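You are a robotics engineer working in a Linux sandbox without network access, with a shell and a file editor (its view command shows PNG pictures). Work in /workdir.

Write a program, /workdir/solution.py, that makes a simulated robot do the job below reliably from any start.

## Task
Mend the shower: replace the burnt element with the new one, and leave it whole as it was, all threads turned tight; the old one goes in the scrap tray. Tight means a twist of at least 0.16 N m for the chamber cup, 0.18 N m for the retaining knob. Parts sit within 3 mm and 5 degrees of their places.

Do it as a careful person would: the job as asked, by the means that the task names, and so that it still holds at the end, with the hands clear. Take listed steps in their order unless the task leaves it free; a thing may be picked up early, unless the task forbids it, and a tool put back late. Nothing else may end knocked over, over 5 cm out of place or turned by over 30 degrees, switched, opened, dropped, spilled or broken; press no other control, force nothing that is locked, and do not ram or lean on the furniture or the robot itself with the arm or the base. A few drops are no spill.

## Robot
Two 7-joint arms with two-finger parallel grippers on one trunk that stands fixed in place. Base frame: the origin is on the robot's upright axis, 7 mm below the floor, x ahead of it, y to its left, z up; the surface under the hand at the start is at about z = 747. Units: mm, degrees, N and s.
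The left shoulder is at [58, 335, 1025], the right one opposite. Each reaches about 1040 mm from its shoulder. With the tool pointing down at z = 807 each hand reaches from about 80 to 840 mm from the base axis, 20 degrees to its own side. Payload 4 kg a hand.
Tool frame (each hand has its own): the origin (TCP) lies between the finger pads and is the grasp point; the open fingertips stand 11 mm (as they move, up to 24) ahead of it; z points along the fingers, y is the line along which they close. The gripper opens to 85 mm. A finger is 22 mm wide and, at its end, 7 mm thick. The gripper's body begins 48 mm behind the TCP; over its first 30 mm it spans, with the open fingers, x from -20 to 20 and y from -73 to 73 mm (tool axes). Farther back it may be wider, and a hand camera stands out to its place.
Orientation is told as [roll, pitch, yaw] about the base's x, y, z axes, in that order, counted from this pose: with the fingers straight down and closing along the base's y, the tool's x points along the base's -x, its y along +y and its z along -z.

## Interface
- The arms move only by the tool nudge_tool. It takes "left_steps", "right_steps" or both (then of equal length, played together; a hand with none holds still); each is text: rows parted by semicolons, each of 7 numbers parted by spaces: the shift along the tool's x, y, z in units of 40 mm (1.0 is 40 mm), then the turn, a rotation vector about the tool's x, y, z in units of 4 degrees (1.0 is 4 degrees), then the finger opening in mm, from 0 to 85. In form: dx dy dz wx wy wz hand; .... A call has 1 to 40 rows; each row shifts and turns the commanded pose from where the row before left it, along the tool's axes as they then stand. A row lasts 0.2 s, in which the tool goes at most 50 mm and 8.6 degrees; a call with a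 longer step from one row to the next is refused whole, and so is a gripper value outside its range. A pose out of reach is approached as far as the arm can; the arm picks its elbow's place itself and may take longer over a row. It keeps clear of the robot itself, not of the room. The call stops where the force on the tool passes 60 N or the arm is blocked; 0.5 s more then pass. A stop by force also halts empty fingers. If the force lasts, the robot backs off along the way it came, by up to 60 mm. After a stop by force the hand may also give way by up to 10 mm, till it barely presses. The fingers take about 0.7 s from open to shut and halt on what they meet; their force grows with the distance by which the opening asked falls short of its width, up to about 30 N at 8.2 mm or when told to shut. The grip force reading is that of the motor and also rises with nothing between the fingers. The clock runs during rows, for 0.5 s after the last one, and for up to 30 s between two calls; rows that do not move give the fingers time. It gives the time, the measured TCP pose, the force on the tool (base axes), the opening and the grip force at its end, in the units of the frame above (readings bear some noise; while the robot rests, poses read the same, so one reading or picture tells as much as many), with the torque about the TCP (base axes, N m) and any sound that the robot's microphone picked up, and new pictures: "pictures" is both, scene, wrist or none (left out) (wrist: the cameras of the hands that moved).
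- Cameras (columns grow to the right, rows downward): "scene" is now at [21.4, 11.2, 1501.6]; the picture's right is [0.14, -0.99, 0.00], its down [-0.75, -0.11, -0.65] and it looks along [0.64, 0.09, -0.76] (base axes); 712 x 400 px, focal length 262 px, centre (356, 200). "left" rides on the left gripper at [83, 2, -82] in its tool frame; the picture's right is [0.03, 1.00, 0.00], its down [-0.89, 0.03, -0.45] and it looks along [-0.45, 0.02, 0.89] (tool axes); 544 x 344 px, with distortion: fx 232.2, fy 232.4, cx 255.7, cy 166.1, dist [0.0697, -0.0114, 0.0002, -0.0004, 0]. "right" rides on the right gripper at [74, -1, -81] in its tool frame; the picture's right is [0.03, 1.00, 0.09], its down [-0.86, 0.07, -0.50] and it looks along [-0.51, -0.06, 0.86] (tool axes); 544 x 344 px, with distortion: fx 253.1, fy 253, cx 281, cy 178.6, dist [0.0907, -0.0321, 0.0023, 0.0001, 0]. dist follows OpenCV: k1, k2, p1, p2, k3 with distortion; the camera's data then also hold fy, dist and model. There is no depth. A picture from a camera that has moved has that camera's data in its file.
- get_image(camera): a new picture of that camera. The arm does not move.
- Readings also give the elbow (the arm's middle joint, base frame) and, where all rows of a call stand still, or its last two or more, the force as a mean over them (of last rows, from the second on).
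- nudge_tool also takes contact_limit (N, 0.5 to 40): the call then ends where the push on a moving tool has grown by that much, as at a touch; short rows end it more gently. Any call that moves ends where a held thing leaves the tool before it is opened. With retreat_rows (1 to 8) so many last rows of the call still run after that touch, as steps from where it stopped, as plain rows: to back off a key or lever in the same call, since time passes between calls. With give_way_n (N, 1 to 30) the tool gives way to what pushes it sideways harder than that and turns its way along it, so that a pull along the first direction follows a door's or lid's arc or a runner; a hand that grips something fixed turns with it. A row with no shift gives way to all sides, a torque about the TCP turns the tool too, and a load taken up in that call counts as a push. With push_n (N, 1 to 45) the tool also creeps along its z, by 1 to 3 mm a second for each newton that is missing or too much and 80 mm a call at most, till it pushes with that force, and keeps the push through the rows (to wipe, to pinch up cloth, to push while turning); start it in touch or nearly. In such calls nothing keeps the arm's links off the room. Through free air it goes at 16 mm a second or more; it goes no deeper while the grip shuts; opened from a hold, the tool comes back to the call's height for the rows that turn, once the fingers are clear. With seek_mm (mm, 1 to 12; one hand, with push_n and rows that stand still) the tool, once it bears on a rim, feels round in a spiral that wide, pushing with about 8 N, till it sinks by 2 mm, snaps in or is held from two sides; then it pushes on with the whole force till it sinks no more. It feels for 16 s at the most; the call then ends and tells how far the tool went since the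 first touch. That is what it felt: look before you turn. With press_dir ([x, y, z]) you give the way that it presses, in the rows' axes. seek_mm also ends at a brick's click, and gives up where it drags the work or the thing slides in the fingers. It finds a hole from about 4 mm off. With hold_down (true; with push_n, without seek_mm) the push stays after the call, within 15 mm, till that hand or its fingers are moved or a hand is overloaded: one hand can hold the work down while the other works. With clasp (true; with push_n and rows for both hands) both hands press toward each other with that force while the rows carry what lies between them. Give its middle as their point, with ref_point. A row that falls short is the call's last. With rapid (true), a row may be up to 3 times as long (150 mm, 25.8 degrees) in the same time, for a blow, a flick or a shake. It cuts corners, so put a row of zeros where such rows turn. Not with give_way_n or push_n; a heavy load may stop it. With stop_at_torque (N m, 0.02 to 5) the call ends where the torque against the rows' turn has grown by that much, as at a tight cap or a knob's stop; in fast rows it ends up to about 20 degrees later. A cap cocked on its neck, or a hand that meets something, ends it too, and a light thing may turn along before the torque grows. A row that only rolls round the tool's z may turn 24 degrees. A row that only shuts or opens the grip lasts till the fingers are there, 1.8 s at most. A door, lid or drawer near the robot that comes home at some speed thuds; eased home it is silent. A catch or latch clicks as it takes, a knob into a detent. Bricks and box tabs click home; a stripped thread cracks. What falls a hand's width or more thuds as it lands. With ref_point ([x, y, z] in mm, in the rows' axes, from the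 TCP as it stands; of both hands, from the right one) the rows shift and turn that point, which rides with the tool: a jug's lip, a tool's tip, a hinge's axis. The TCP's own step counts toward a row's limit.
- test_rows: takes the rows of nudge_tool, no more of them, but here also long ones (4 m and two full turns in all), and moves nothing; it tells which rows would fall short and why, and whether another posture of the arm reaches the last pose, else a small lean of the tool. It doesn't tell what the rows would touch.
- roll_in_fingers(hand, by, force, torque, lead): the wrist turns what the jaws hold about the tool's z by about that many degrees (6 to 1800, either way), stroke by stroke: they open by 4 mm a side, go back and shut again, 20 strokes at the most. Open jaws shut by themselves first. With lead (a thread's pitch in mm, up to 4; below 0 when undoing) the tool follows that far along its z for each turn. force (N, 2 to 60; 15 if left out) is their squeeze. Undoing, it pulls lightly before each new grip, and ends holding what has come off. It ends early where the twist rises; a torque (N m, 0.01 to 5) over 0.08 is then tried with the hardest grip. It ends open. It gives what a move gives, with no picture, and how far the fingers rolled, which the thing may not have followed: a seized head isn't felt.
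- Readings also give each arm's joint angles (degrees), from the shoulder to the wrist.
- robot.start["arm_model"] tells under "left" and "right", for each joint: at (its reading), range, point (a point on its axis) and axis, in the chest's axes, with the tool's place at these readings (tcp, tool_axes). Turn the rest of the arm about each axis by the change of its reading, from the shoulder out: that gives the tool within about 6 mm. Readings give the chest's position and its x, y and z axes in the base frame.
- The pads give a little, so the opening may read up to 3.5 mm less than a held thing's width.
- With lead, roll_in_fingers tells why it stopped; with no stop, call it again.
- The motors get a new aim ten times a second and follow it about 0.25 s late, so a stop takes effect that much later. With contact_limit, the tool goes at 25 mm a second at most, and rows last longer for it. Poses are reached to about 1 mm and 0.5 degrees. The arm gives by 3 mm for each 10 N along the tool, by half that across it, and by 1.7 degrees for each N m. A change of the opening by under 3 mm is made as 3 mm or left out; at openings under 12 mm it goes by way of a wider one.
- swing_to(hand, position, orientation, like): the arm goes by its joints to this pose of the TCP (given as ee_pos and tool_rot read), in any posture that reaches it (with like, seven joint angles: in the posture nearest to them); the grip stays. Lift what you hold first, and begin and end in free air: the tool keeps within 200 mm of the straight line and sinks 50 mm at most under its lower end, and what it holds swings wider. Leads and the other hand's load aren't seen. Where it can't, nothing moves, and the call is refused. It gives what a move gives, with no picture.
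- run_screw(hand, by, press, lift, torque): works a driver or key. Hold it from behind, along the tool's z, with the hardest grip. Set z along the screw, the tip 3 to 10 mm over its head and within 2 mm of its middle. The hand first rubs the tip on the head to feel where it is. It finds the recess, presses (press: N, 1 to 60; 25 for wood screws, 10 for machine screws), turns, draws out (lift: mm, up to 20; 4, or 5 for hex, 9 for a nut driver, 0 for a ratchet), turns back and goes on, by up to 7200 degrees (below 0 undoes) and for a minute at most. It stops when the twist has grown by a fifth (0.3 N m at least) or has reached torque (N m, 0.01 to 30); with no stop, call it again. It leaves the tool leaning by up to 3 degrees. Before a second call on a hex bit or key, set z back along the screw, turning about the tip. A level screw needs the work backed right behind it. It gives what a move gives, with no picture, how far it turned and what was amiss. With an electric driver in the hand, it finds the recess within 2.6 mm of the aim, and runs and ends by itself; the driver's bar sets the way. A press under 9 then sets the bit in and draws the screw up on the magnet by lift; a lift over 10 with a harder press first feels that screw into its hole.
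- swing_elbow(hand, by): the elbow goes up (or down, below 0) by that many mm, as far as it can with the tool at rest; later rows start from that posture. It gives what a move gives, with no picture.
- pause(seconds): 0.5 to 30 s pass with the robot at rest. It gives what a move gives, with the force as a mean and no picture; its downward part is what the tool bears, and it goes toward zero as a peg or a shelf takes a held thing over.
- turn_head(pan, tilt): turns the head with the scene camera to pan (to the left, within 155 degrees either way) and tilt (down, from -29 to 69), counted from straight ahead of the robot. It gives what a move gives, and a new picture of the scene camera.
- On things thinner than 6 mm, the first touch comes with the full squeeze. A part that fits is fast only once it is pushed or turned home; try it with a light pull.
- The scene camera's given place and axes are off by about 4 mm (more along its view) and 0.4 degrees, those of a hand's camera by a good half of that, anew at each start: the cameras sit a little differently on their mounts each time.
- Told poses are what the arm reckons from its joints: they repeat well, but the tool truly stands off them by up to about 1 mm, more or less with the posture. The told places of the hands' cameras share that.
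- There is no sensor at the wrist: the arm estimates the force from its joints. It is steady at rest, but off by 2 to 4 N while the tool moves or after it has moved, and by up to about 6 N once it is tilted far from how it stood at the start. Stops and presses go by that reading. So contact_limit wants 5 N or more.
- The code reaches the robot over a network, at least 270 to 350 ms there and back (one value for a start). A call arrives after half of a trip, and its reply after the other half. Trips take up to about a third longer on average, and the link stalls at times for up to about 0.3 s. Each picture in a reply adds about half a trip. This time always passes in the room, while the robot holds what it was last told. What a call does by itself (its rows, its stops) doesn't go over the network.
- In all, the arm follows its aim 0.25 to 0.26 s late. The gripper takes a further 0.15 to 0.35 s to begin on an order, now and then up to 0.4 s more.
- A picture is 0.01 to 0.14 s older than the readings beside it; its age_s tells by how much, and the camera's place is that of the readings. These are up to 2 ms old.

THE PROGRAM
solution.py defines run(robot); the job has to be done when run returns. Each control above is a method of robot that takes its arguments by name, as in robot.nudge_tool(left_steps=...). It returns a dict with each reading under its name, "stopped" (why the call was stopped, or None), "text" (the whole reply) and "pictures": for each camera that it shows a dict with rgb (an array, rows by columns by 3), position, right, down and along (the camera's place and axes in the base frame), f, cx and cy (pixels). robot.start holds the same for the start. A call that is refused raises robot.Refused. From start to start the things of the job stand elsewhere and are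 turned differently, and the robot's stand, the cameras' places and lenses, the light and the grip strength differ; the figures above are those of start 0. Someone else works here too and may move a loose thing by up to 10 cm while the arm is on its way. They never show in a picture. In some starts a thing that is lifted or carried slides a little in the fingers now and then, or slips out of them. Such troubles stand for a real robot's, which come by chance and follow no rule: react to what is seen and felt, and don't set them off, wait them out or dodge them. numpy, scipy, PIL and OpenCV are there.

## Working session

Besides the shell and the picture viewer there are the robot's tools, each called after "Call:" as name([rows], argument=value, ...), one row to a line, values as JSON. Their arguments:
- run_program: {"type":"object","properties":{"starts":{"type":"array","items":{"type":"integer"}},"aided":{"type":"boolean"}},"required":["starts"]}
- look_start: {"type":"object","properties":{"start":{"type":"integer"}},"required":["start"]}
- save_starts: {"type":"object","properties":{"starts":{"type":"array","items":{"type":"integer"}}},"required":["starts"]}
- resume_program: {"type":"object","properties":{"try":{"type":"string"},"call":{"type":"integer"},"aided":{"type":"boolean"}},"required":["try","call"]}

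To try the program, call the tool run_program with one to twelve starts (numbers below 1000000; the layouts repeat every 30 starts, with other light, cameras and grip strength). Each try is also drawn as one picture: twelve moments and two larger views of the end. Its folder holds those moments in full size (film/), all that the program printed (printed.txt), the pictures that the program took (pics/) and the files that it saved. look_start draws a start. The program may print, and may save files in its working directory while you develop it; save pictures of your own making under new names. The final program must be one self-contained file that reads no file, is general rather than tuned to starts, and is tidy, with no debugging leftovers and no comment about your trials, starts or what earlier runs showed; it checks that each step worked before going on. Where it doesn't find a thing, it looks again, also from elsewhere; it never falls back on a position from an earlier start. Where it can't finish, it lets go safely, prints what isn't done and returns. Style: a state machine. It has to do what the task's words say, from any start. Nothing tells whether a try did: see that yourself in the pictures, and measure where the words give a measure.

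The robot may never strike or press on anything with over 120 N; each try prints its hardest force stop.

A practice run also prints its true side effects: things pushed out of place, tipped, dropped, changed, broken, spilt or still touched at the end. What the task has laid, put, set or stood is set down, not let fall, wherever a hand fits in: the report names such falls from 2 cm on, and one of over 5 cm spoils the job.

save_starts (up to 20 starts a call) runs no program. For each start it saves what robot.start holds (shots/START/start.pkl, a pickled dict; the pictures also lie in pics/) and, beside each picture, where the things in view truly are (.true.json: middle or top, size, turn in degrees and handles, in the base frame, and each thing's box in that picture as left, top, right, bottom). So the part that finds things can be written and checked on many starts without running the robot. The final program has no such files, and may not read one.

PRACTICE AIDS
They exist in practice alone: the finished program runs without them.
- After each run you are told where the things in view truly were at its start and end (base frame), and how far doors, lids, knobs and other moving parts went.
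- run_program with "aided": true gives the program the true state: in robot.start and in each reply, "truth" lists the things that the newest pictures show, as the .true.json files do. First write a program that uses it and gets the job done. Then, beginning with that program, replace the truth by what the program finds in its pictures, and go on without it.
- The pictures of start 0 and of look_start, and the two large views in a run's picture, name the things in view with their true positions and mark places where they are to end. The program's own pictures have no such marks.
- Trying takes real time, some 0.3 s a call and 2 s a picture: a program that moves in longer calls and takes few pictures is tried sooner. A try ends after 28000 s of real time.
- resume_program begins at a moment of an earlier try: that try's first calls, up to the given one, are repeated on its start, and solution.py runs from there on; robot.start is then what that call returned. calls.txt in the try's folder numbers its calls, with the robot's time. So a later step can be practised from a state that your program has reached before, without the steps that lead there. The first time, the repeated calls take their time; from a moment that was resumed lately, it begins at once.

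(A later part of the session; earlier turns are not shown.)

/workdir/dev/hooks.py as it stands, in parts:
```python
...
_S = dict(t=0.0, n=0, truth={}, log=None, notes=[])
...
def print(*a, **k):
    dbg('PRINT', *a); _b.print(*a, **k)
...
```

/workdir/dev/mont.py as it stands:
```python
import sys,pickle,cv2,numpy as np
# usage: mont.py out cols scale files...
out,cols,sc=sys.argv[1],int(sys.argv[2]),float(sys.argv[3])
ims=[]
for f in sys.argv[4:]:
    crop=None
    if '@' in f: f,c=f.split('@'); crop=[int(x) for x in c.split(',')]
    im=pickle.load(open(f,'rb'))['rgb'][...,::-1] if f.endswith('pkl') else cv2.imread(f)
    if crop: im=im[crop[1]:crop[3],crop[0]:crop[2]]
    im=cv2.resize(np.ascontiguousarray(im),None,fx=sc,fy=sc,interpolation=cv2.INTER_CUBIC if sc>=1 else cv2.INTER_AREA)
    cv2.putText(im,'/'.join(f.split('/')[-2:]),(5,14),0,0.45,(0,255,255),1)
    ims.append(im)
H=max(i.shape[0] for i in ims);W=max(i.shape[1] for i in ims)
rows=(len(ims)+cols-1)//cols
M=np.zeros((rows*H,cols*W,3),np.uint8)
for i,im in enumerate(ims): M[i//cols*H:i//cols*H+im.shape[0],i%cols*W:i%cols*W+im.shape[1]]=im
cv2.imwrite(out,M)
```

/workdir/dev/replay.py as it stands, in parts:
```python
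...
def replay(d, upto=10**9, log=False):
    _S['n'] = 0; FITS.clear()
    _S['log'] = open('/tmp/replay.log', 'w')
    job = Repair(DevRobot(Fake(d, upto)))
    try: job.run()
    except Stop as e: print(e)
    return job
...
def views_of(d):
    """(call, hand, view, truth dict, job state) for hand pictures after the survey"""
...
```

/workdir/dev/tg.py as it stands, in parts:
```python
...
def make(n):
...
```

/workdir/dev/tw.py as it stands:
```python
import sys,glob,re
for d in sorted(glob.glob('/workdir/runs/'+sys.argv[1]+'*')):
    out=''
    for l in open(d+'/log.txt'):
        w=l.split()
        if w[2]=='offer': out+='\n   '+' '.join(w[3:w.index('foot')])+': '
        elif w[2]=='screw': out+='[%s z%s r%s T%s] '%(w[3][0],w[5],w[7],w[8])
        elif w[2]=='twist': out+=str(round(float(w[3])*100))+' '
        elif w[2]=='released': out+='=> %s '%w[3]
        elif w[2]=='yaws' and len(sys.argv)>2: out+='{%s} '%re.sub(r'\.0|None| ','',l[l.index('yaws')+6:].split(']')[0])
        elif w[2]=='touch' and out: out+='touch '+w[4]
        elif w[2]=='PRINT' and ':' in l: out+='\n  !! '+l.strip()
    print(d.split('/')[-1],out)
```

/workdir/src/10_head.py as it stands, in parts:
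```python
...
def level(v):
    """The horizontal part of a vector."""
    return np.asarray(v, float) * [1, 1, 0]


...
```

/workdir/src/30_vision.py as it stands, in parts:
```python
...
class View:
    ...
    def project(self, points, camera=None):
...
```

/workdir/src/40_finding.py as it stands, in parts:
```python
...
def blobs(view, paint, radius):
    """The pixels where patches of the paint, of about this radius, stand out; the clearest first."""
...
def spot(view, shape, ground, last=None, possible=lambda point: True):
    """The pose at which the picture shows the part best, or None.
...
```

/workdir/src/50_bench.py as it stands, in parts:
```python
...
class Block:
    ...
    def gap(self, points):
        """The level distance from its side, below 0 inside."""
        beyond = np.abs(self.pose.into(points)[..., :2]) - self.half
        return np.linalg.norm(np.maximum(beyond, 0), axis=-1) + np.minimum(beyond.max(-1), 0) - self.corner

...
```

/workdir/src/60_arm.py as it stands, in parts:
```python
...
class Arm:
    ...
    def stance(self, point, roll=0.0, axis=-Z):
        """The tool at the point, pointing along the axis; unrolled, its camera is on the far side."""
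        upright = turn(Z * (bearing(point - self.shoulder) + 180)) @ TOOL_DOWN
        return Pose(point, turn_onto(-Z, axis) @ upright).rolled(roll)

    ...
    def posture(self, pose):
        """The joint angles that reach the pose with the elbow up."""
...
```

```bash
cd /workdir && python3 dev/tw.py 031 | grep -v -e 'nowhere' -e "can't be" -e slipped -e 'Not done' | cut -c1-330; for s in 130 134 139; do echo $s; dev/l 031_start$s | grep -e 'measure' | tail -3 | cut -c1-200; done
```

```text
031_start130 
  !! [103 281] PRINT forced: drop knob at [-140.03   87.56  159.38]
031_start131 
  !! [44 121] PRINT forced: drop new element at [ -68.58 -171.59   38.97]
  !! [61 161] PRINT forced: drop new element at [ -56.62 -173.36   37.53]
  !! [151 404] PRINT forced: drop cover at [-199.95   79.91  101.84]
   new element over 0.8: touch 0.51
   cover over 6.7: [F z5.0 r150 T-0.01] [F z3.3 r150 T-0.09] [F z0.6 r150 T0.03] [F z-0.8 r150 T0.03] [T z0.4 r25 T-0.32] 44 44 54 => 0.60 touch 0.22
031_start132 
  !! [125 338] PRINT forced: drop knob at [-59.26 161.17  58.57]
  !! [147 400] PRINT forced: drop knob at [-46.49 139.75  50.02]
  !! [188 512] PRINT forced: drop knob at [-61.15 169.15  42.29]
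   new element over 1.0: touch 0.21
   cup over 3.8: [F z1.5 r150 T0.13] [F z-1.4 r150 T0.32] [T z1.2 r-145 T0.0] 27 28 26 25 19 14 39 93 => 1.08 touch -1.12
   plate over -0.2: 
   knob over 6.9: [F z6.7 r150 T0.1] [F z4.0 r150 T0.1] [F z4.2 r150 T0.08] [F z3.6 r150 T0.11] [F z2.8 r150 T0.05] [F z2.8 r150 T0.09] [F z1.4 r150 T0.13] [T z1.0 r97 T0.08] 6 7 11 11 13 16 15 21 29 31 36 37 32 35 36 39 40 35 43 55 => 0.64 touch -0.41
031_start133 
  !! [177 493] PRINT forced: drop cup at [  28.42 -143.46  133.96]
  !! [320 811] PRINT scrap_burnt_element: something is in the way of the fingers
031_start134 
  !! [146 390] PRINT forced: drop plate at [-219.96 -160.05  159.74]
  !! [193 522] PRINT forced: drop cup at [-180.     39.88   99.49]
  !! [216 583] PRINT forced: drop cup at [-234.86  -30.32   64.55]
   new element over -0.7: touch 0.36
   cup over 4.2: [F z2.0 r150 T-0.11] [F z-1.3 r150 T0.0] [T z1.0 r-82 T-0.29] 31 28 100 => 1.06 touch -0.11
031_start135 
  !! [95 261] PRINT forced: drop cover at [-220.3  -120.43   75.99]
  !! [123 332] PRINT forced: drop burnt element at [ 60.04 117.28 106.76]
  !! [163 425] PRINT forced: drop burnt element at [-60.31 161.05  46.69]
   new element over 0.4: touch 0.13
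   cover over 7.2: [F z4.3 r150 T0.16] [F z1.5 r150 T0.03] [T z0.1 r61 T-0.14] 24 26 28 25 23 15 21 26 33 9 => 0.25 37 30 50 => 0.38 touch 0.33
031_start136 
  !! [112 294] PRINT forced: drop knob at [ -20.02 -259.9    92.62]
  !! [134 358] PRINT forced: drop plate at [-220.29  120.18  101.74]
  !! [198 535] PRINT forced: drop burnt element at [ 12.03  28.02 190.19]
   new element over 0.4: touch 0.50
   cup over 8.2: [F z5.9 r150 T0.03] [F z3.6 r151 T0.06] [T z1.9 r101 T-0.26] 23 24 23 26 27 33 31 34 32 36 32 28 23 25 53 => 0.53 touch -0.68
   plate over -0.3: 
   knob over 8.6: [F z7.7 r150 T0.01] [F z4.8 r150 T0.05] [F z6.1 r150 T-0.02] [F z2.8 r150 T0.03] [F z1.9 r151 T0.03] [F z0.5 r150 T0.22] [T z3.0 r-111 T-0.2] 30 46 => 0.47 touch 0.03
031_start137 
  !! [66 171] PRINT forced: drop new element at [ -43.77 -172.89   29.08]
   new element over 0.2: touch 0.11
  !! [254 657] PRINT forced: drop cup at [-25.21   4.78 130.38]
031_start138 
  !! [118 311] PRINT forced: drop knob at [ -0.04 -57.91 161.79]
  !! [178 468] PRINT forced: drop cup at [-20.5   52.85 128.96]
  !! [197 522] PRINT forced: drop cup at [-60.23 159.7   94.27]
   new element over 1.7: touch 1.26
   cup over 6.2: [F z3.4 r150 T-0.07] [F z0.5 r150 T-0.06] [T z-0.0 r-11 T-0.29] 37 61 => 0.60 touch 0.27
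   plate over 1.5: 
   knob over 7.3: [F z6.2 r150 T-0.03] [F z3.7 r150 T-0.01] [F z5.1 r150 T-0.05] [F z1.2 r150 T-0.07] [F z2.0 r150 T-0.01] [F z0.4 r150 T-0.08] [T z-1.2 r107 T-0.35] 23 29 33 30 30 27 30 37 46 => 0.51 touch 0.86
031_start139 
  !! [115 314] PRINT forced: drop knob at [-13.91 -87.15 157.18]
  !! [151 409] PRINT forced: drop plate at [-180.64   79.72  128.52]
130
[44 110] measure new element [ 595.64 -406.    772.81] [0.76 0.64 0.09] sup 0.74 holes 0 [0.64, 0.51] T:[596.0, -406.0, 773.0] yaw 144.0 tilt 86 z [754.0, 792.0] size 27.0
[59 151] measure new element [ 603.02 -261.36  781.02] [0. 0. 1.] sup 0.88 holes 0 [0.61, 0.66] T:[603.0, -261.0, 782.0] yaw -111.0 tilt 0 z [760.0, 803.0] size 27.0
134
[1000 2326] measure plate [450.26 -63.19 770.49] [0. 0. 1.] sup 0.53 holes 17 [0.75, 0.79] T:[450.0, -63.0, 769.0] yaw -111.0 tilt 6 z [742.0, 796.0] size 116.0
[1004 2334] measure plate [450.21 -63.48 771.69] [0. 0. 1.] sup 0.61 holes 13 [0.85, 0.78] T:[450.0, -63.0, 769.0] yaw -111.0 tilt 6 z [742.0, 796.0] size 116.0
[1008 2343] measure plate [450.27 -63.27 770.91] [0. 0. 1.] sup 0.52 holes 16 [0.69, 0.72] T:[450.0, -63.0, 769.0] yaw -111.0 tilt 6 z [742.0, 796.0] size 116.0
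139
[862 1984] measure plate [508.7   26.76 761.25] [0. 0. 1.] sup 0.63 holes 17 [0.77, 0.76] T:[508.0, 27.0, 759.0] yaw -160.0 tilt 7 z [731.0, 788.0] size 115.0
[866 1991] measure plate [508.85  26.7  761.24] [0. 0. 1.] sup 0.59 holes 12 [0.75, 0.76] T:[508.0, 27.0, 759.0] yaw -160.0 tilt 7 z [731.0, 788.0] size 115.0
[870 2000] measure plate [508.61  26.76 760.81] [0. 0. 1.] sup 0.60 holes 15 [0.76, 0.76] T:[508.0, 27.0, 759.0] yaw -160.0 tilt 7 z [731.0, 788.0] size 115.0
```

```bash
cd /workdir && ls runs/031_start133/film | tail -4; python3 dev/mont.py pics/m.png 2 0.55 $(for s in 133 134 137 139; do ls runs/031_start$s/film/* | tail -1; done); python3 -c "
import cv2; print(cv2.imread('/workdir/pics/m.png').shape)"
```

```text
08_694s.png
09_819s.png
10_961s.png
11_1119s.png
(440, 704, 3)
```

```bash
cd /workdir && dev/l 031_start133 | awk '{n=substr($1,2)+0; if(n>=177&&n<=340)print}' | grep -v -e 'free fit' -e STATE| cut -c1-210 | head -40; dev/l 031_start130 104 135 | grep -v track | cut -c1-120 | head -30; grep -n get_image runs/031_start133/calls.txt | awk -F: '$1>177 && $1<200' | head -3; ls runs/031_start133/pics/*.png | awk -F/ '{printf "%s ", $4}' | cut -c1-900
```

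```text
[177 493] PRINT forced: drop cup at [  28.42 -143.46  133.96]
[177 493] PRINT open_shower: the cup slipped out of the fingers
[186 518] see_shower [0.17 0.04 1.21] sup 0.88 holes 0 T:[701.0, -34.0, 801.0] yaw -96.0 tilt 0 z [762.0, 839.0] size 149.0
[186 518] shows char [np.float32(0.8410893), np.float32(0.6500427)]
[192 531] measure cup [651.67 -63.71 843.23] [-0.19 -0.98  0.04] sup 0.32 holes 0 [0.5, 0.35] T:[688.0, -68.0, 875.0] yaw 88.0 tilt 24 z [827.0, 923.0] size 50.0
[196 539] measure cup [677.38 -82.03 849.35] [ 0.96 -0.25 -0.14] sup 0.29 holes 0 [0.44, 0.35] T:[688.0, -68.0, 875.0] yaw 88.0 tilt 24 z [827.0, 923.0] size 50.0
[206 557] measure cup [733.57 -44.72 872.63] [-0.02 -0.46  0.89] sup 0.48 holes 0 [0.4, 0.27] T:[688.0, -68.0, 875.0] yaw 88.0 tilt 24 z [827.0, 923.0] size 50.0
[210 565] measure cup [690.32 -77.27 845.35] [ 0.25 -0.92 -0.3 ] sup 0.35 holes 0 [0.59, 0.43] T:[688.0, -68.0, 875.0] yaw 88.0 tilt 24 z [827.0, 923.0] size 50.0
[220 588] PRINT open_shower: the cup is nowhere to be seen
[228 608] see_shower [-0.09 -0.12  1.31] sup 0.88 holes 0 T:[701.0, -34.0, 801.0] yaw -96.0 tilt 0 z [762.0, 839.0] size 149.0
[228 608] shows char [np.float32(0.8439069), np.float32(0.6192085)]
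[236 624] measure cup [657.38 -62.17 851.83] [-0.3   0.41  0.86] sup 0.32 holes 0 [0.56, 0.36] T:[688.0, -68.0, 875.0] yaw 88.0 tilt 24 z [827.0, 923.0] size 50.0
[240 633] measure cup [722.86 -53.14 853.21] [ 0.91 -0.42 -0.  ] sup 0.35 holes 0 [0.53, 0.31] T:[688.0, -68.0, 875.0] yaw 88.0 tilt 24 z [827.0, 923.0] size 50.0
[254 662] PRINT open_shower: the cup is nowhere to be seen
[262 681] see_shower [0.26 0.03 1.18] sup 0.87 holes 0 T:[701.0, -34.0, 801.0] yaw -96.0 tilt 0 z [762.0, 839.0] size 149.0
[262 681] shows char [np.float32(0.83517027), np.float32(0.6248865)]
[268 694] measure cup [693.49 -82.   856.21] [0. 0. 1.] sup 0.32 holes 0 [0.47, 0.32] T:[688.0, -68.0, 875.0] yaw 88.0 tilt 24 z [827.0, 923.0] size 50.0
[272 703] measure cup [692.39 -80.71 843.86] [-0.1  -0.29  0.95] sup 0.47 holes 0 [0.32, 0.48] T:[688.0, -68.0, 875.0] yaw 88.0 tilt 24 z [827.0, 923.0] size 50.0
[292 742] PRINT open_shower: the cup is nowhere to be seen
[300 763] see_shower [-0.1  -0.02  1.  ] sup 0.86 holes 0 T:[701.0, -34.0, 801.0] yaw -96.0 tilt 0 z [762.0, 839.0] size 149.0
[300 763] shows char [np.float32(0.8205068), np.float32(0.6152127)]
[308 779] measure cup [688.92 -69.85 874.2 ] [-0.1   0.35  0.93] sup 0.78 holes 0 [0.63, 0.52] T:[688.0, -68.0, 875.0] yaw 88.0 tilt 24 z [827.0, 923.0] size 50.0
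[313 796] see_shower [0.48 0.78 0.85] sup 0.80 holes 0 T:[701.0, -34.0, 801.0] yaw -96.0 tilt 0 z [762.0, 839.0] size 149.0
[313 796] shows char [np.float32(0.842159), np.float32(0.94233763)]
[320 811] PRINT scrap_burnt_element: something is in the way of the fingers
[329 834] see_shower [-0.09 -0.14  0.35] sup 0.83 holes 0 T:[701.0, -34.0, 801.0] yaw -96.0 tilt 0 z [762.0, 839.0] size 149.0
[329 834] shows char [np.float32(0.10841413), np.float32(0.27158576)]
[334 849] measure burnt element [655.86 -18.49 842.07] [-0.83  0.49 -0.27] sup 0.67 holes 0 [0.43, 0.52] T:[654.0, -17.0, 841.0] yaw -124.0 tilt 102 z [820.0, 863.0] size 29.0
[338 856] measure burnt element [655.45 -18.06 842.24] [-0.83  0.5  -0.23] sup 0.68 holes 0 [0.44, 0.47] T:[654.0, -17.0, 841.0] yaw -124.0 tilt 102 z [820.0, 863.0] size 29.0
[338 856] PRINT scrap_burnt_element: the burnt element lies where it can't be gripped
[104 283]   . nudge r 1  p [503.1, 7.2, 944.5] r [-0.2, -0.5, 6.6] F [-1.3, -3.3, 1.1] Tz 0.11 w 19.9 0.1 j [15, 46, -47
[105 284]   . nudge r 3  p [502.9, 7.2, 980.0] r [-0.2, -0.5, 6.7] F [-2.7, -0.8, 0.8] Tz -0.07 w 19.9 0.1 j [15, 44, -4
[106 293]   . nudge r 40  p [433.5, -355.6, 1022.2] r [-0.4, -0.1, -160.8] F [-1.8, -2.5, -0.8] Tz 0.13 w 19.9 0.0 j [-1
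[107 295]   . nudge r 8  p [421.2, -421.2, 1029.9] r [-0.2, -0.1, 165.9] F [0.9, -2.2, -1.5] Tz 0.01 w 19.9 0.0 j [-18, 
[108 297]   . swing r 1  p [420.3, -420.0, 1029.5] r [-0.2, -0.2, 166.0] F [1.2, -2.4, -1.5] Tz 0.08 w 19.9 0.2 j [-17, 
[108 297] STATE open_shower
[109 303]   . nudge r 28  p [642.7, -80.9, 948.3] r [-0.2, -0.1, -76.8] F [-1.5, -2.1, -1.2] Tz 0.17 w 19.9 0.0 j [15, 5
[110 305]   . nudge r 1  p [642.6, -81.2, 949.0] r [-0.2, -0.1, -76.9] F [-1.6, -1.4, -1.3] Tz 0.1 w 85.1 0.0 j [14, 52,
[111 305]   . get_image {'camera': 'right'}
[112 309]   . nudge r 8  p [642.5, -81.6, 948.5] r [0.0, 0.0, 123.0] F [-0.1, -0.3, -1.5] Tz 0.12 w 85.1 0.0 j [41, 56, 
[113 309]   . get_image {'camera': 'right'}
[113 309] see_shower [0.01 1.01 0.17] sup 1.00 holes 56 T:[661.0, -74.0, 797.0] yaw -70.0 tilt 0 z [760.0, 834.0] size 1
[113 309] shows blue [np.float32(0.0018700651), np.float32(0.0021978307)]
[114 313]   . nudge r 15  p [419.4, -420.3, 1030.3] r [0.0, 0.2, 165.7] F [-2.3, -1.0, -1.1] Tz 0.1 w 85.1 0.1 j [33, 14
[115 317]   . nudge r 14  p [608.7, -87.7, 960.0] r [-0.1, -0.1, -156.3] F [0.8, -0.8, -1.9] Tz 0.08 w 85.1 0.1 j [40, 4
[116 317]   . get_image {'camera': 'right'}
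[116 317] guess [ 736.68 -107.05  764.95] [-0.15  0.22  0.96] sup 0.68 score 0.12
[116 317] guess [721.16 -47.6  833.85] [-0.07 -0.12  0.99] sup 0.69 score 0.11
[116 317] guess [ 726.07 -102.66  788.83] [ 0.94  0.33 -0.04] sup 0.55 score 0.09
[116 317] guess [750.71 -93.97 788.06] [-0.94 -0.33  0.05] sup 0.64 score 0.10
[116 317] guess [750.95 -94.08 787.5 ] [-0.95 -0.32  0.04] sup 0.60 score 0.10
[116 317] guess [ 726.88 -103.03  785.6 ] [ 0.95  0.31 -0.02] sup 0.46 score 0.08
[117 321]   . nudge r 14  p [420.4, -419.7, 1030.2] r [-0.1, 0.1, 166.2] F [0.4, -0.3, -2.1] Tz 0.08 w 85.1 0.0 j [33, 1
[118 325]   . nudge l 13  p [607.8, 113.6, 958.8] r [0.2, 0.1, 158.2] F [-1.4, 2.5, -1.4] Tz 0.05 w 85.1 0.0 j [33, 43, 
[119 325]   . get_image {'camera': 'left'}
[119 325] guess [574.7  -42.59 768.12] [0.21 0.21 0.95] sup 0.43 score 0.04
[119 325] guess [638.64 -18.3  767.86] [0.   0.09 1.  ] sup 0.27 score 0.03
[119 325] guess [343.11 -18.97 748.64] [0. 0. 1.] sup 0.00 score 0.00
[119 325] guess [584.9  -50.78 783.57] [-0.53  0.85 -0.05] sup 0.44 score 0.05
[119 325] guess [570.8  -28.36 782.3 ] [ 0.53 -0.85  0.05] sup 0.44 score 0.05
184:184 514.2 s get_image
186:186 518.3 s get_image
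188:188 522.9 s get_image
000_left.png 000_right.png 000_scene.png 005_scene.png 008_left.png 010_left.png 013_left.png 016_left.png 028_right.png 031_right.png 033_right.png 036_right.png 047_right.png 049_right.png 052_right.png 069_right.png 071_right.png 088_right.png 090_right.png 093_right.png 095_right.png 162_right.png 173_right.png 176_right.png 191_right.png 194_right.png 225_right.png 227_right.png 229_right.png 231_right.png 234_right.png 236_right.png 238_right.png 240_right.png 242_right.png 244_right.png 246_right.png 248_right.png 251_right.png 253_right.png 256_left.png 258_left.png 261_right.png 263_right.png 270_right.png 272_right.png 274_right.png 276_right.png 278_right.png 281_right.png 283_right.png 285_right.png 287_right.png 289_right.png 292_left.png 294_left.png 298_right.png 300_right.png 306_right.png 308_right.png 310_right.png 312_right.png 315_right.png 317_right.png 319_right.png
```

```bash
cd /workdir; ls runs/031_start130/pics/*.png | awk -F/ '{printf "%s ", $4}' | cut -c250-620; python3 dev/mont.py pics/m.png 3 0.8 runs/031_start133/pics/22[579]_right.png $(ls runs/031_start130/pics/*.png | tail -6)
```

```text
7_right.png 079_right.png 082_right.png 084_right.png 131_right.png 142_right.png 145_right.png 148_right.png 151_left.png 155_right.png 158_left.png 162_right.png 164_right.png 171_right.png 173_right.png 176_right.png 180_left.png 183_right.png 186_left.png 190_right.png 192_right.png 194_right.png 196_right.png 203_right.png 205_right.png 208_right.png 212_left.png 
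```

View /workdir/pics/m.png

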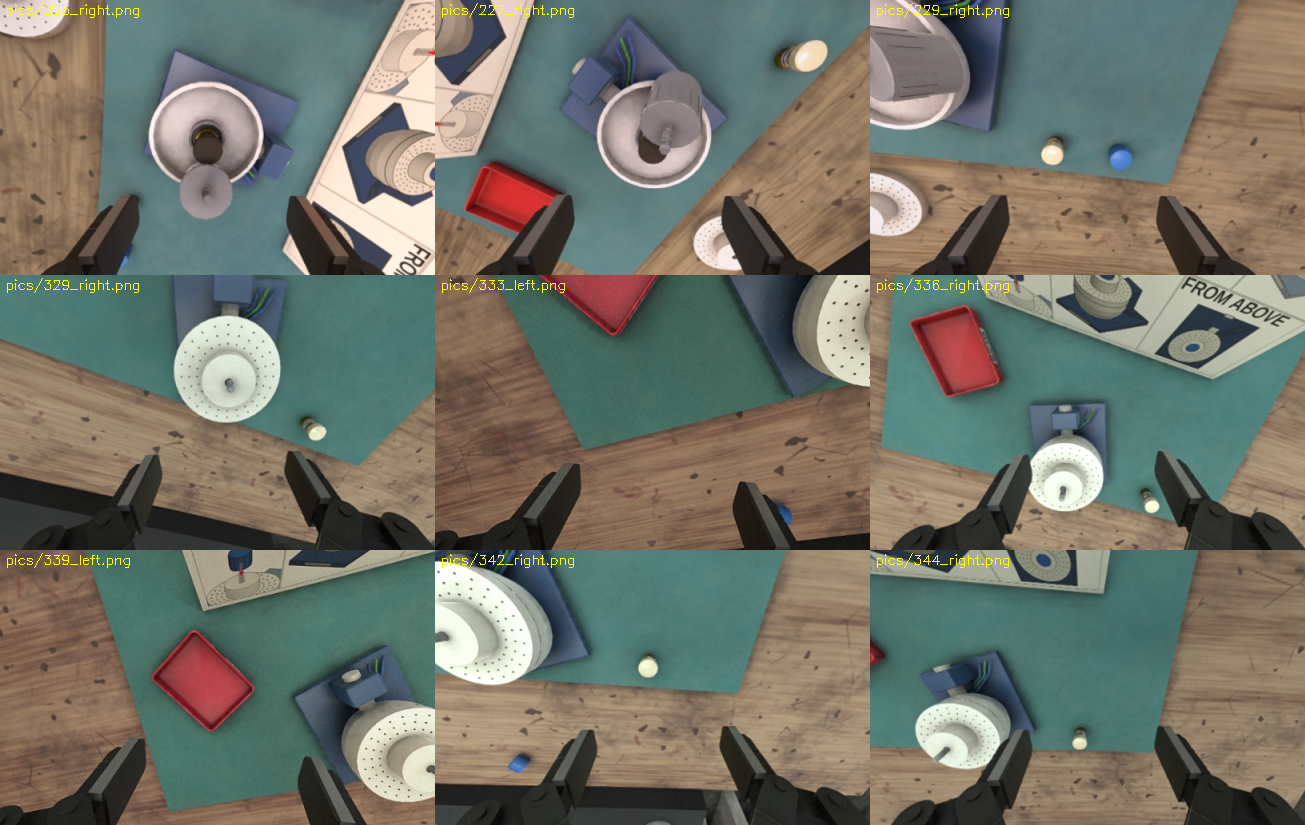

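```bash
cd /workdir && cat dev/replay.py; cat > /tmp/t.py <<'EOF'
exec(open('/workdir/dev/tg.py').read().split("if __name__")[0])
job,T=make(10); h=job.hands[1]
print(job.robot.start['arm_model']['right']['range'], h.shoulder, h.upper,h.fore,h.hand)
for r in (200,250,300,350,440):
    print(r,[np.round(h.posture(h.stance(level(h.shoulder)+[r,0,z])))[[1,3,5]] for z in (770,830,960)])
EOF
python3 /tmp/t.py; dev/l 031_start130 120 135 | grep -e guess -e get_im| awk '{ if ($0 ~ /get_im/ || $NF>0.1) print}' | cut -c1-120
```

```text
# exec this, then: job = replay('runs/xxx', upto=N)  -> runs current src against recorded replies until call N is done
exec(open('/workdir/dev/off.py').read())
def records(d):
    f = open(d + '/rec.pkl', 'rb'); out = []
    while True:
        try: out.append(pickle.load(f))
        except EOFError: break
    fs = iter(sorted((f for f in glob.glob(d + '/pics/*.png') if '/000_' not in f), key=lambda f: int(os.path.basename(f).split('_')[0])))
    for i, (n, k, r) in enumerate(out):
        for c, p in r['pictures'].items(): p['rgb'] = next(fs) if i else d + '/pics/000_%s.png' % c
    return out
def decoded(r):
    r = dict(r); r['pictures'] = {c: {**p, 'rgb': cv2.imread(p['rgb'])[..., ::-1]} for c, p in r['pictures'].items()}; return r
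class Stop(BaseException): pass
class Fake:
    replay = True
    class Refused(Exception): pass
    def __init__(s, d, upto):
        s.rec = records(d); s.start = decoded(s.rec[0][2]); s.i = 0; s.upto = min(upto, len(s.rec) - 1)
    def __getattr__(s, name):
        def call(**kw):
            s.i += 1
            if s.i > s.upto or s.rec[s.i][0] != name: raise Stop('stop at %d' % s.i)
            return decoded(s.rec[s.i][2])
        return call
FITS = []
_fit = fit
def fit(views, shape, pose, *a, **k):
    r = _fit(views, shape, pose, *a, **k); FITS.append((_S['n'], list(views), shape, pose, r)); return r
def replay(d, upto=10**9, log=False):
    _S['n'] = 0; FITS.clear()
    _S['log'] = open('/tmp/replay.log', 'w')
    job = Repair(DevRobot(Fake(d, upto)))
    try: job.run()
    except Stop as e: print(e)
    return job
def show_fits(lo, hi, cols=5, size=360):
    ims = []
    for n, views, shape, pose, r in FITS:
        if lo <= n <= hi:
            for v in views:
                im = np.ascontiguousarray(draw(v, shape.scaled(r.scale), r.pose))
                im = cv2.resize(im, None, fx=size / max(im.shape[:2]), fy=size / max(im.shape[:2]), interpolation=cv2.INTER_AREA)
                cv2.putText(im, '%d sup %.2f' % (n, r.support), (4, 14), 0, 0.5, (0, 255, 255), 1); ims.append(im)
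    sheet(ims, cols)
def state(f):
    class U(pickle.Unpickler):
        def persistent_load(s, n): return None if n in ('robot', 'none') else globals()[n]
    return U(open(f, 'rb')).load()
def states(d): return sorted((int(f.split('_')[-1][:-4]), f) for f in glob.glob(d + '/state_*.pkl'))
def views_of(d):
    """(call, hand, view, truth dict, job state) for hand pictures after the survey"""
    S = [(n, state(f)) for n, f in states(d)]; S = [(n, s[1]) for n, s in S if s[0] != 'look_around']
    r = {}
    for n, (name, k, new) in enumerate(records(d)):
        r = {**r, **new}
        if name != 'get_image' or not S or n <= S[0][0]: continue
        job = [s for m, s in S if m < n][-1]
        side = list(r['pictures'])[0]; h = [h for h in job['hands'] if h.side == side][0]
        v = View(decoded(r)['pictures'][side], h.fix, tool_of(r, side), r[side + '_gripper_width'], h.white)
        yield n, h, v, {t['name']: t for t in r.get('truth', [])}, job
TN = {'retaining knob': 'knob', 'spray plate': 'plate', 'chamber cup': 'cup', 'new element': 'new element', 'burnt element': 'burnt element'}
[[-175.0, 175.0], [-126.0, 126.0], [-175.0, 175.0], [2.0, 145.0], [-175.0, 175.0], [-117.0, 117.0], [-175.0, 175.0]] [  59.87 -329.92 1024.7 ] 420.8437611477705 314.39270954458215 309.50042003209234
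200 [array([ 29., 152.,   0.]), array([ 13., 147.,  20.]), array([ -9., 132.,  57.])]
250 [array([ 30., 143.,   8.]), array([ 17., 139.,  24.]), array([ -1., 125.,  56.])]
300 [array([ 32., 134.,  15.]), array([ 21., 131.,  28.]), array([  5., 118.,  56.])]
350 [array([ 34., 125.,  21.]), array([ 25., 122.,  33.]), array([ 12., 111.,  58.])]
440 [array([ 40., 107.,  32.]), array([ 34., 105.,  41.]), array([22., 95., 63.])]
[122 333]   . get_image {'camera': 'right'}
[125 342]   . get_image {'camera': 'left'}
[128 350]   . get_image {'camera': 'right'}
[130 353]   . get_image {'camera': 'right'}
[130 353] guess [722.27 -52.27 771.55] [-0.13  0.15  0.98] sup 0.53 score 0.11
[130 353] guess [731.94 -44.86 779.59] [-0.85 -0.5   0.18] sup 0.72 score 0.14
[130 353] guess [709.45 -58.07 784.4 ] [ 0.85  0.5  -0.18] sup 0.72 score 0.14
```

```bash
cd /workdir && cat > /tmp/t.py <<'EOF'
exec(open('/workdir/dev/replay.py').read())
_S['log']=sys.stdout
for n,h,v,T,job in views_of('runs/031_start130'):
    if n==128:
        b=job['bench']; part=job['parts']['knob']; t=T['retaining knob']; print(t['centre'],t['tilt'],v.project(np.array(t['centre'])), b.mat.gap(np.array(t['centre'])))
        print(blobs(v,'blue',12)[:10].tolist())
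        b.spot(v,part); break
EOF
python3 /tmp/t.py; cat dev/tm.py
```

```text
[0 0] PRINT [352.0, -7.0, 763.0] 87 [103.25 268.37] 195.69780789871874
[352.0, -7.0, 763.0] 87 [103.25 268.37] 195.69780789871874
[0 0] PRINT [[103, 270], [91, 6], [134, 38], [163, 100], [368, 167]]
[[103, 270], [91, 6], [134, 38], [163, 100], [368, 167]]
[0 0] guess [ 695.56 -131.86  775.59] [0.02 0.18 0.98] sup 0.32 score 0.06
[0 0] guess [713.05 -91.46 771.28] [-0.07 -0.05  1.  ] sup 0.19 score 0.02
[0 0] guess [347.06  -6.13 747.74] [-0.03  0.01  1.  ] sup 0.30 score 0.00
[0 0] guess [ 685.45 -131.86  793.62] [0.93 0.38 0.01] sup 0.42 score 0.08
[0 0] guess [ 707.45 -120.17  788.37] [-0.91 -0.41  0.07] sup 0.42 score 0.08
[0 0] guess [ 683.34 -131.08  790.17] [ 0.91  0.41 -0.07] sup 0.42 score 0.08
[0 0] guess [ 692.25 -134.97  787.09] [ 0.76  0.65 -0.01] sup 0.26 score 0.05
# offline test of Hand.measure on recorded view pairs
exec(open('/workdir/dev/replay.py').read())
import re
RN={v:k for k,v in TN.items()}
def cases(pattern, names):
    for d in sorted(glob.glob(pattern)):
        want={}
        for l in open(d+'/log.txt'):
            m=re.match(r'\[(\d+) \d+\] measure ([a-z ]+) \[',l)
            if m and m[2] in names: want[int(m[1])]=m[2]
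        if not want: continue
        prev=None; seen=Counter()
        for n,h,v,T,job in views_of(d):
            if n in want and RN[want[n]] in T:
                t=T[RN[want[n]]]; key=(want[n],tuple(np.round(np.array(t['centre'])/8)))
                seen[key]+=1
                if seen[key]==1: yield d,n,want[n],h,[prev,v],t,job
            prev=v
class Out(Exception): pass
def trial(name,h,views,t,job):
    part=job['parts'].get(name) or Part(name,job['scale'],Pose(np.zeros(3)))
    it=iter(views)
    def look_from(*a):
        try: return next(it)
        except StopIteration: raise Out()
    h.look_from=look_from
    FITS.clear()
    guess=Pose(np.array(t['centre'])+[12,-15,-part.shape.height/2])
    try: ok=h.measure(part,guess)
    except Out: ok=False
    f=FITS[-1][-1]
    return ok, f, f.pose.out(Z*part.shape.height/2)-t['centre'], angle_between(f.pose.axis,Z), np.mean([likeness(v,part.shape,f.pose) for v in views])
if __name__=='__main__':
    for d,n,name,h,views,t,job in cases(sys.argv[1], sys.argv[2].split(',')):
        out=''
        for CREASED in eval(sys.argv[3]):
            t0=time.time(); ok,f,err,tilt,al=trial(name,h,views,t,job)
            out+=' | %d sup %.2f like %.2f err %s tilt %.0f/%d'%(ok,f.support,al,err.round(1),tilt,t['tilt'])
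        print(d[5:],n,name,out,'%.1fs'%(time.time()-t0))
```

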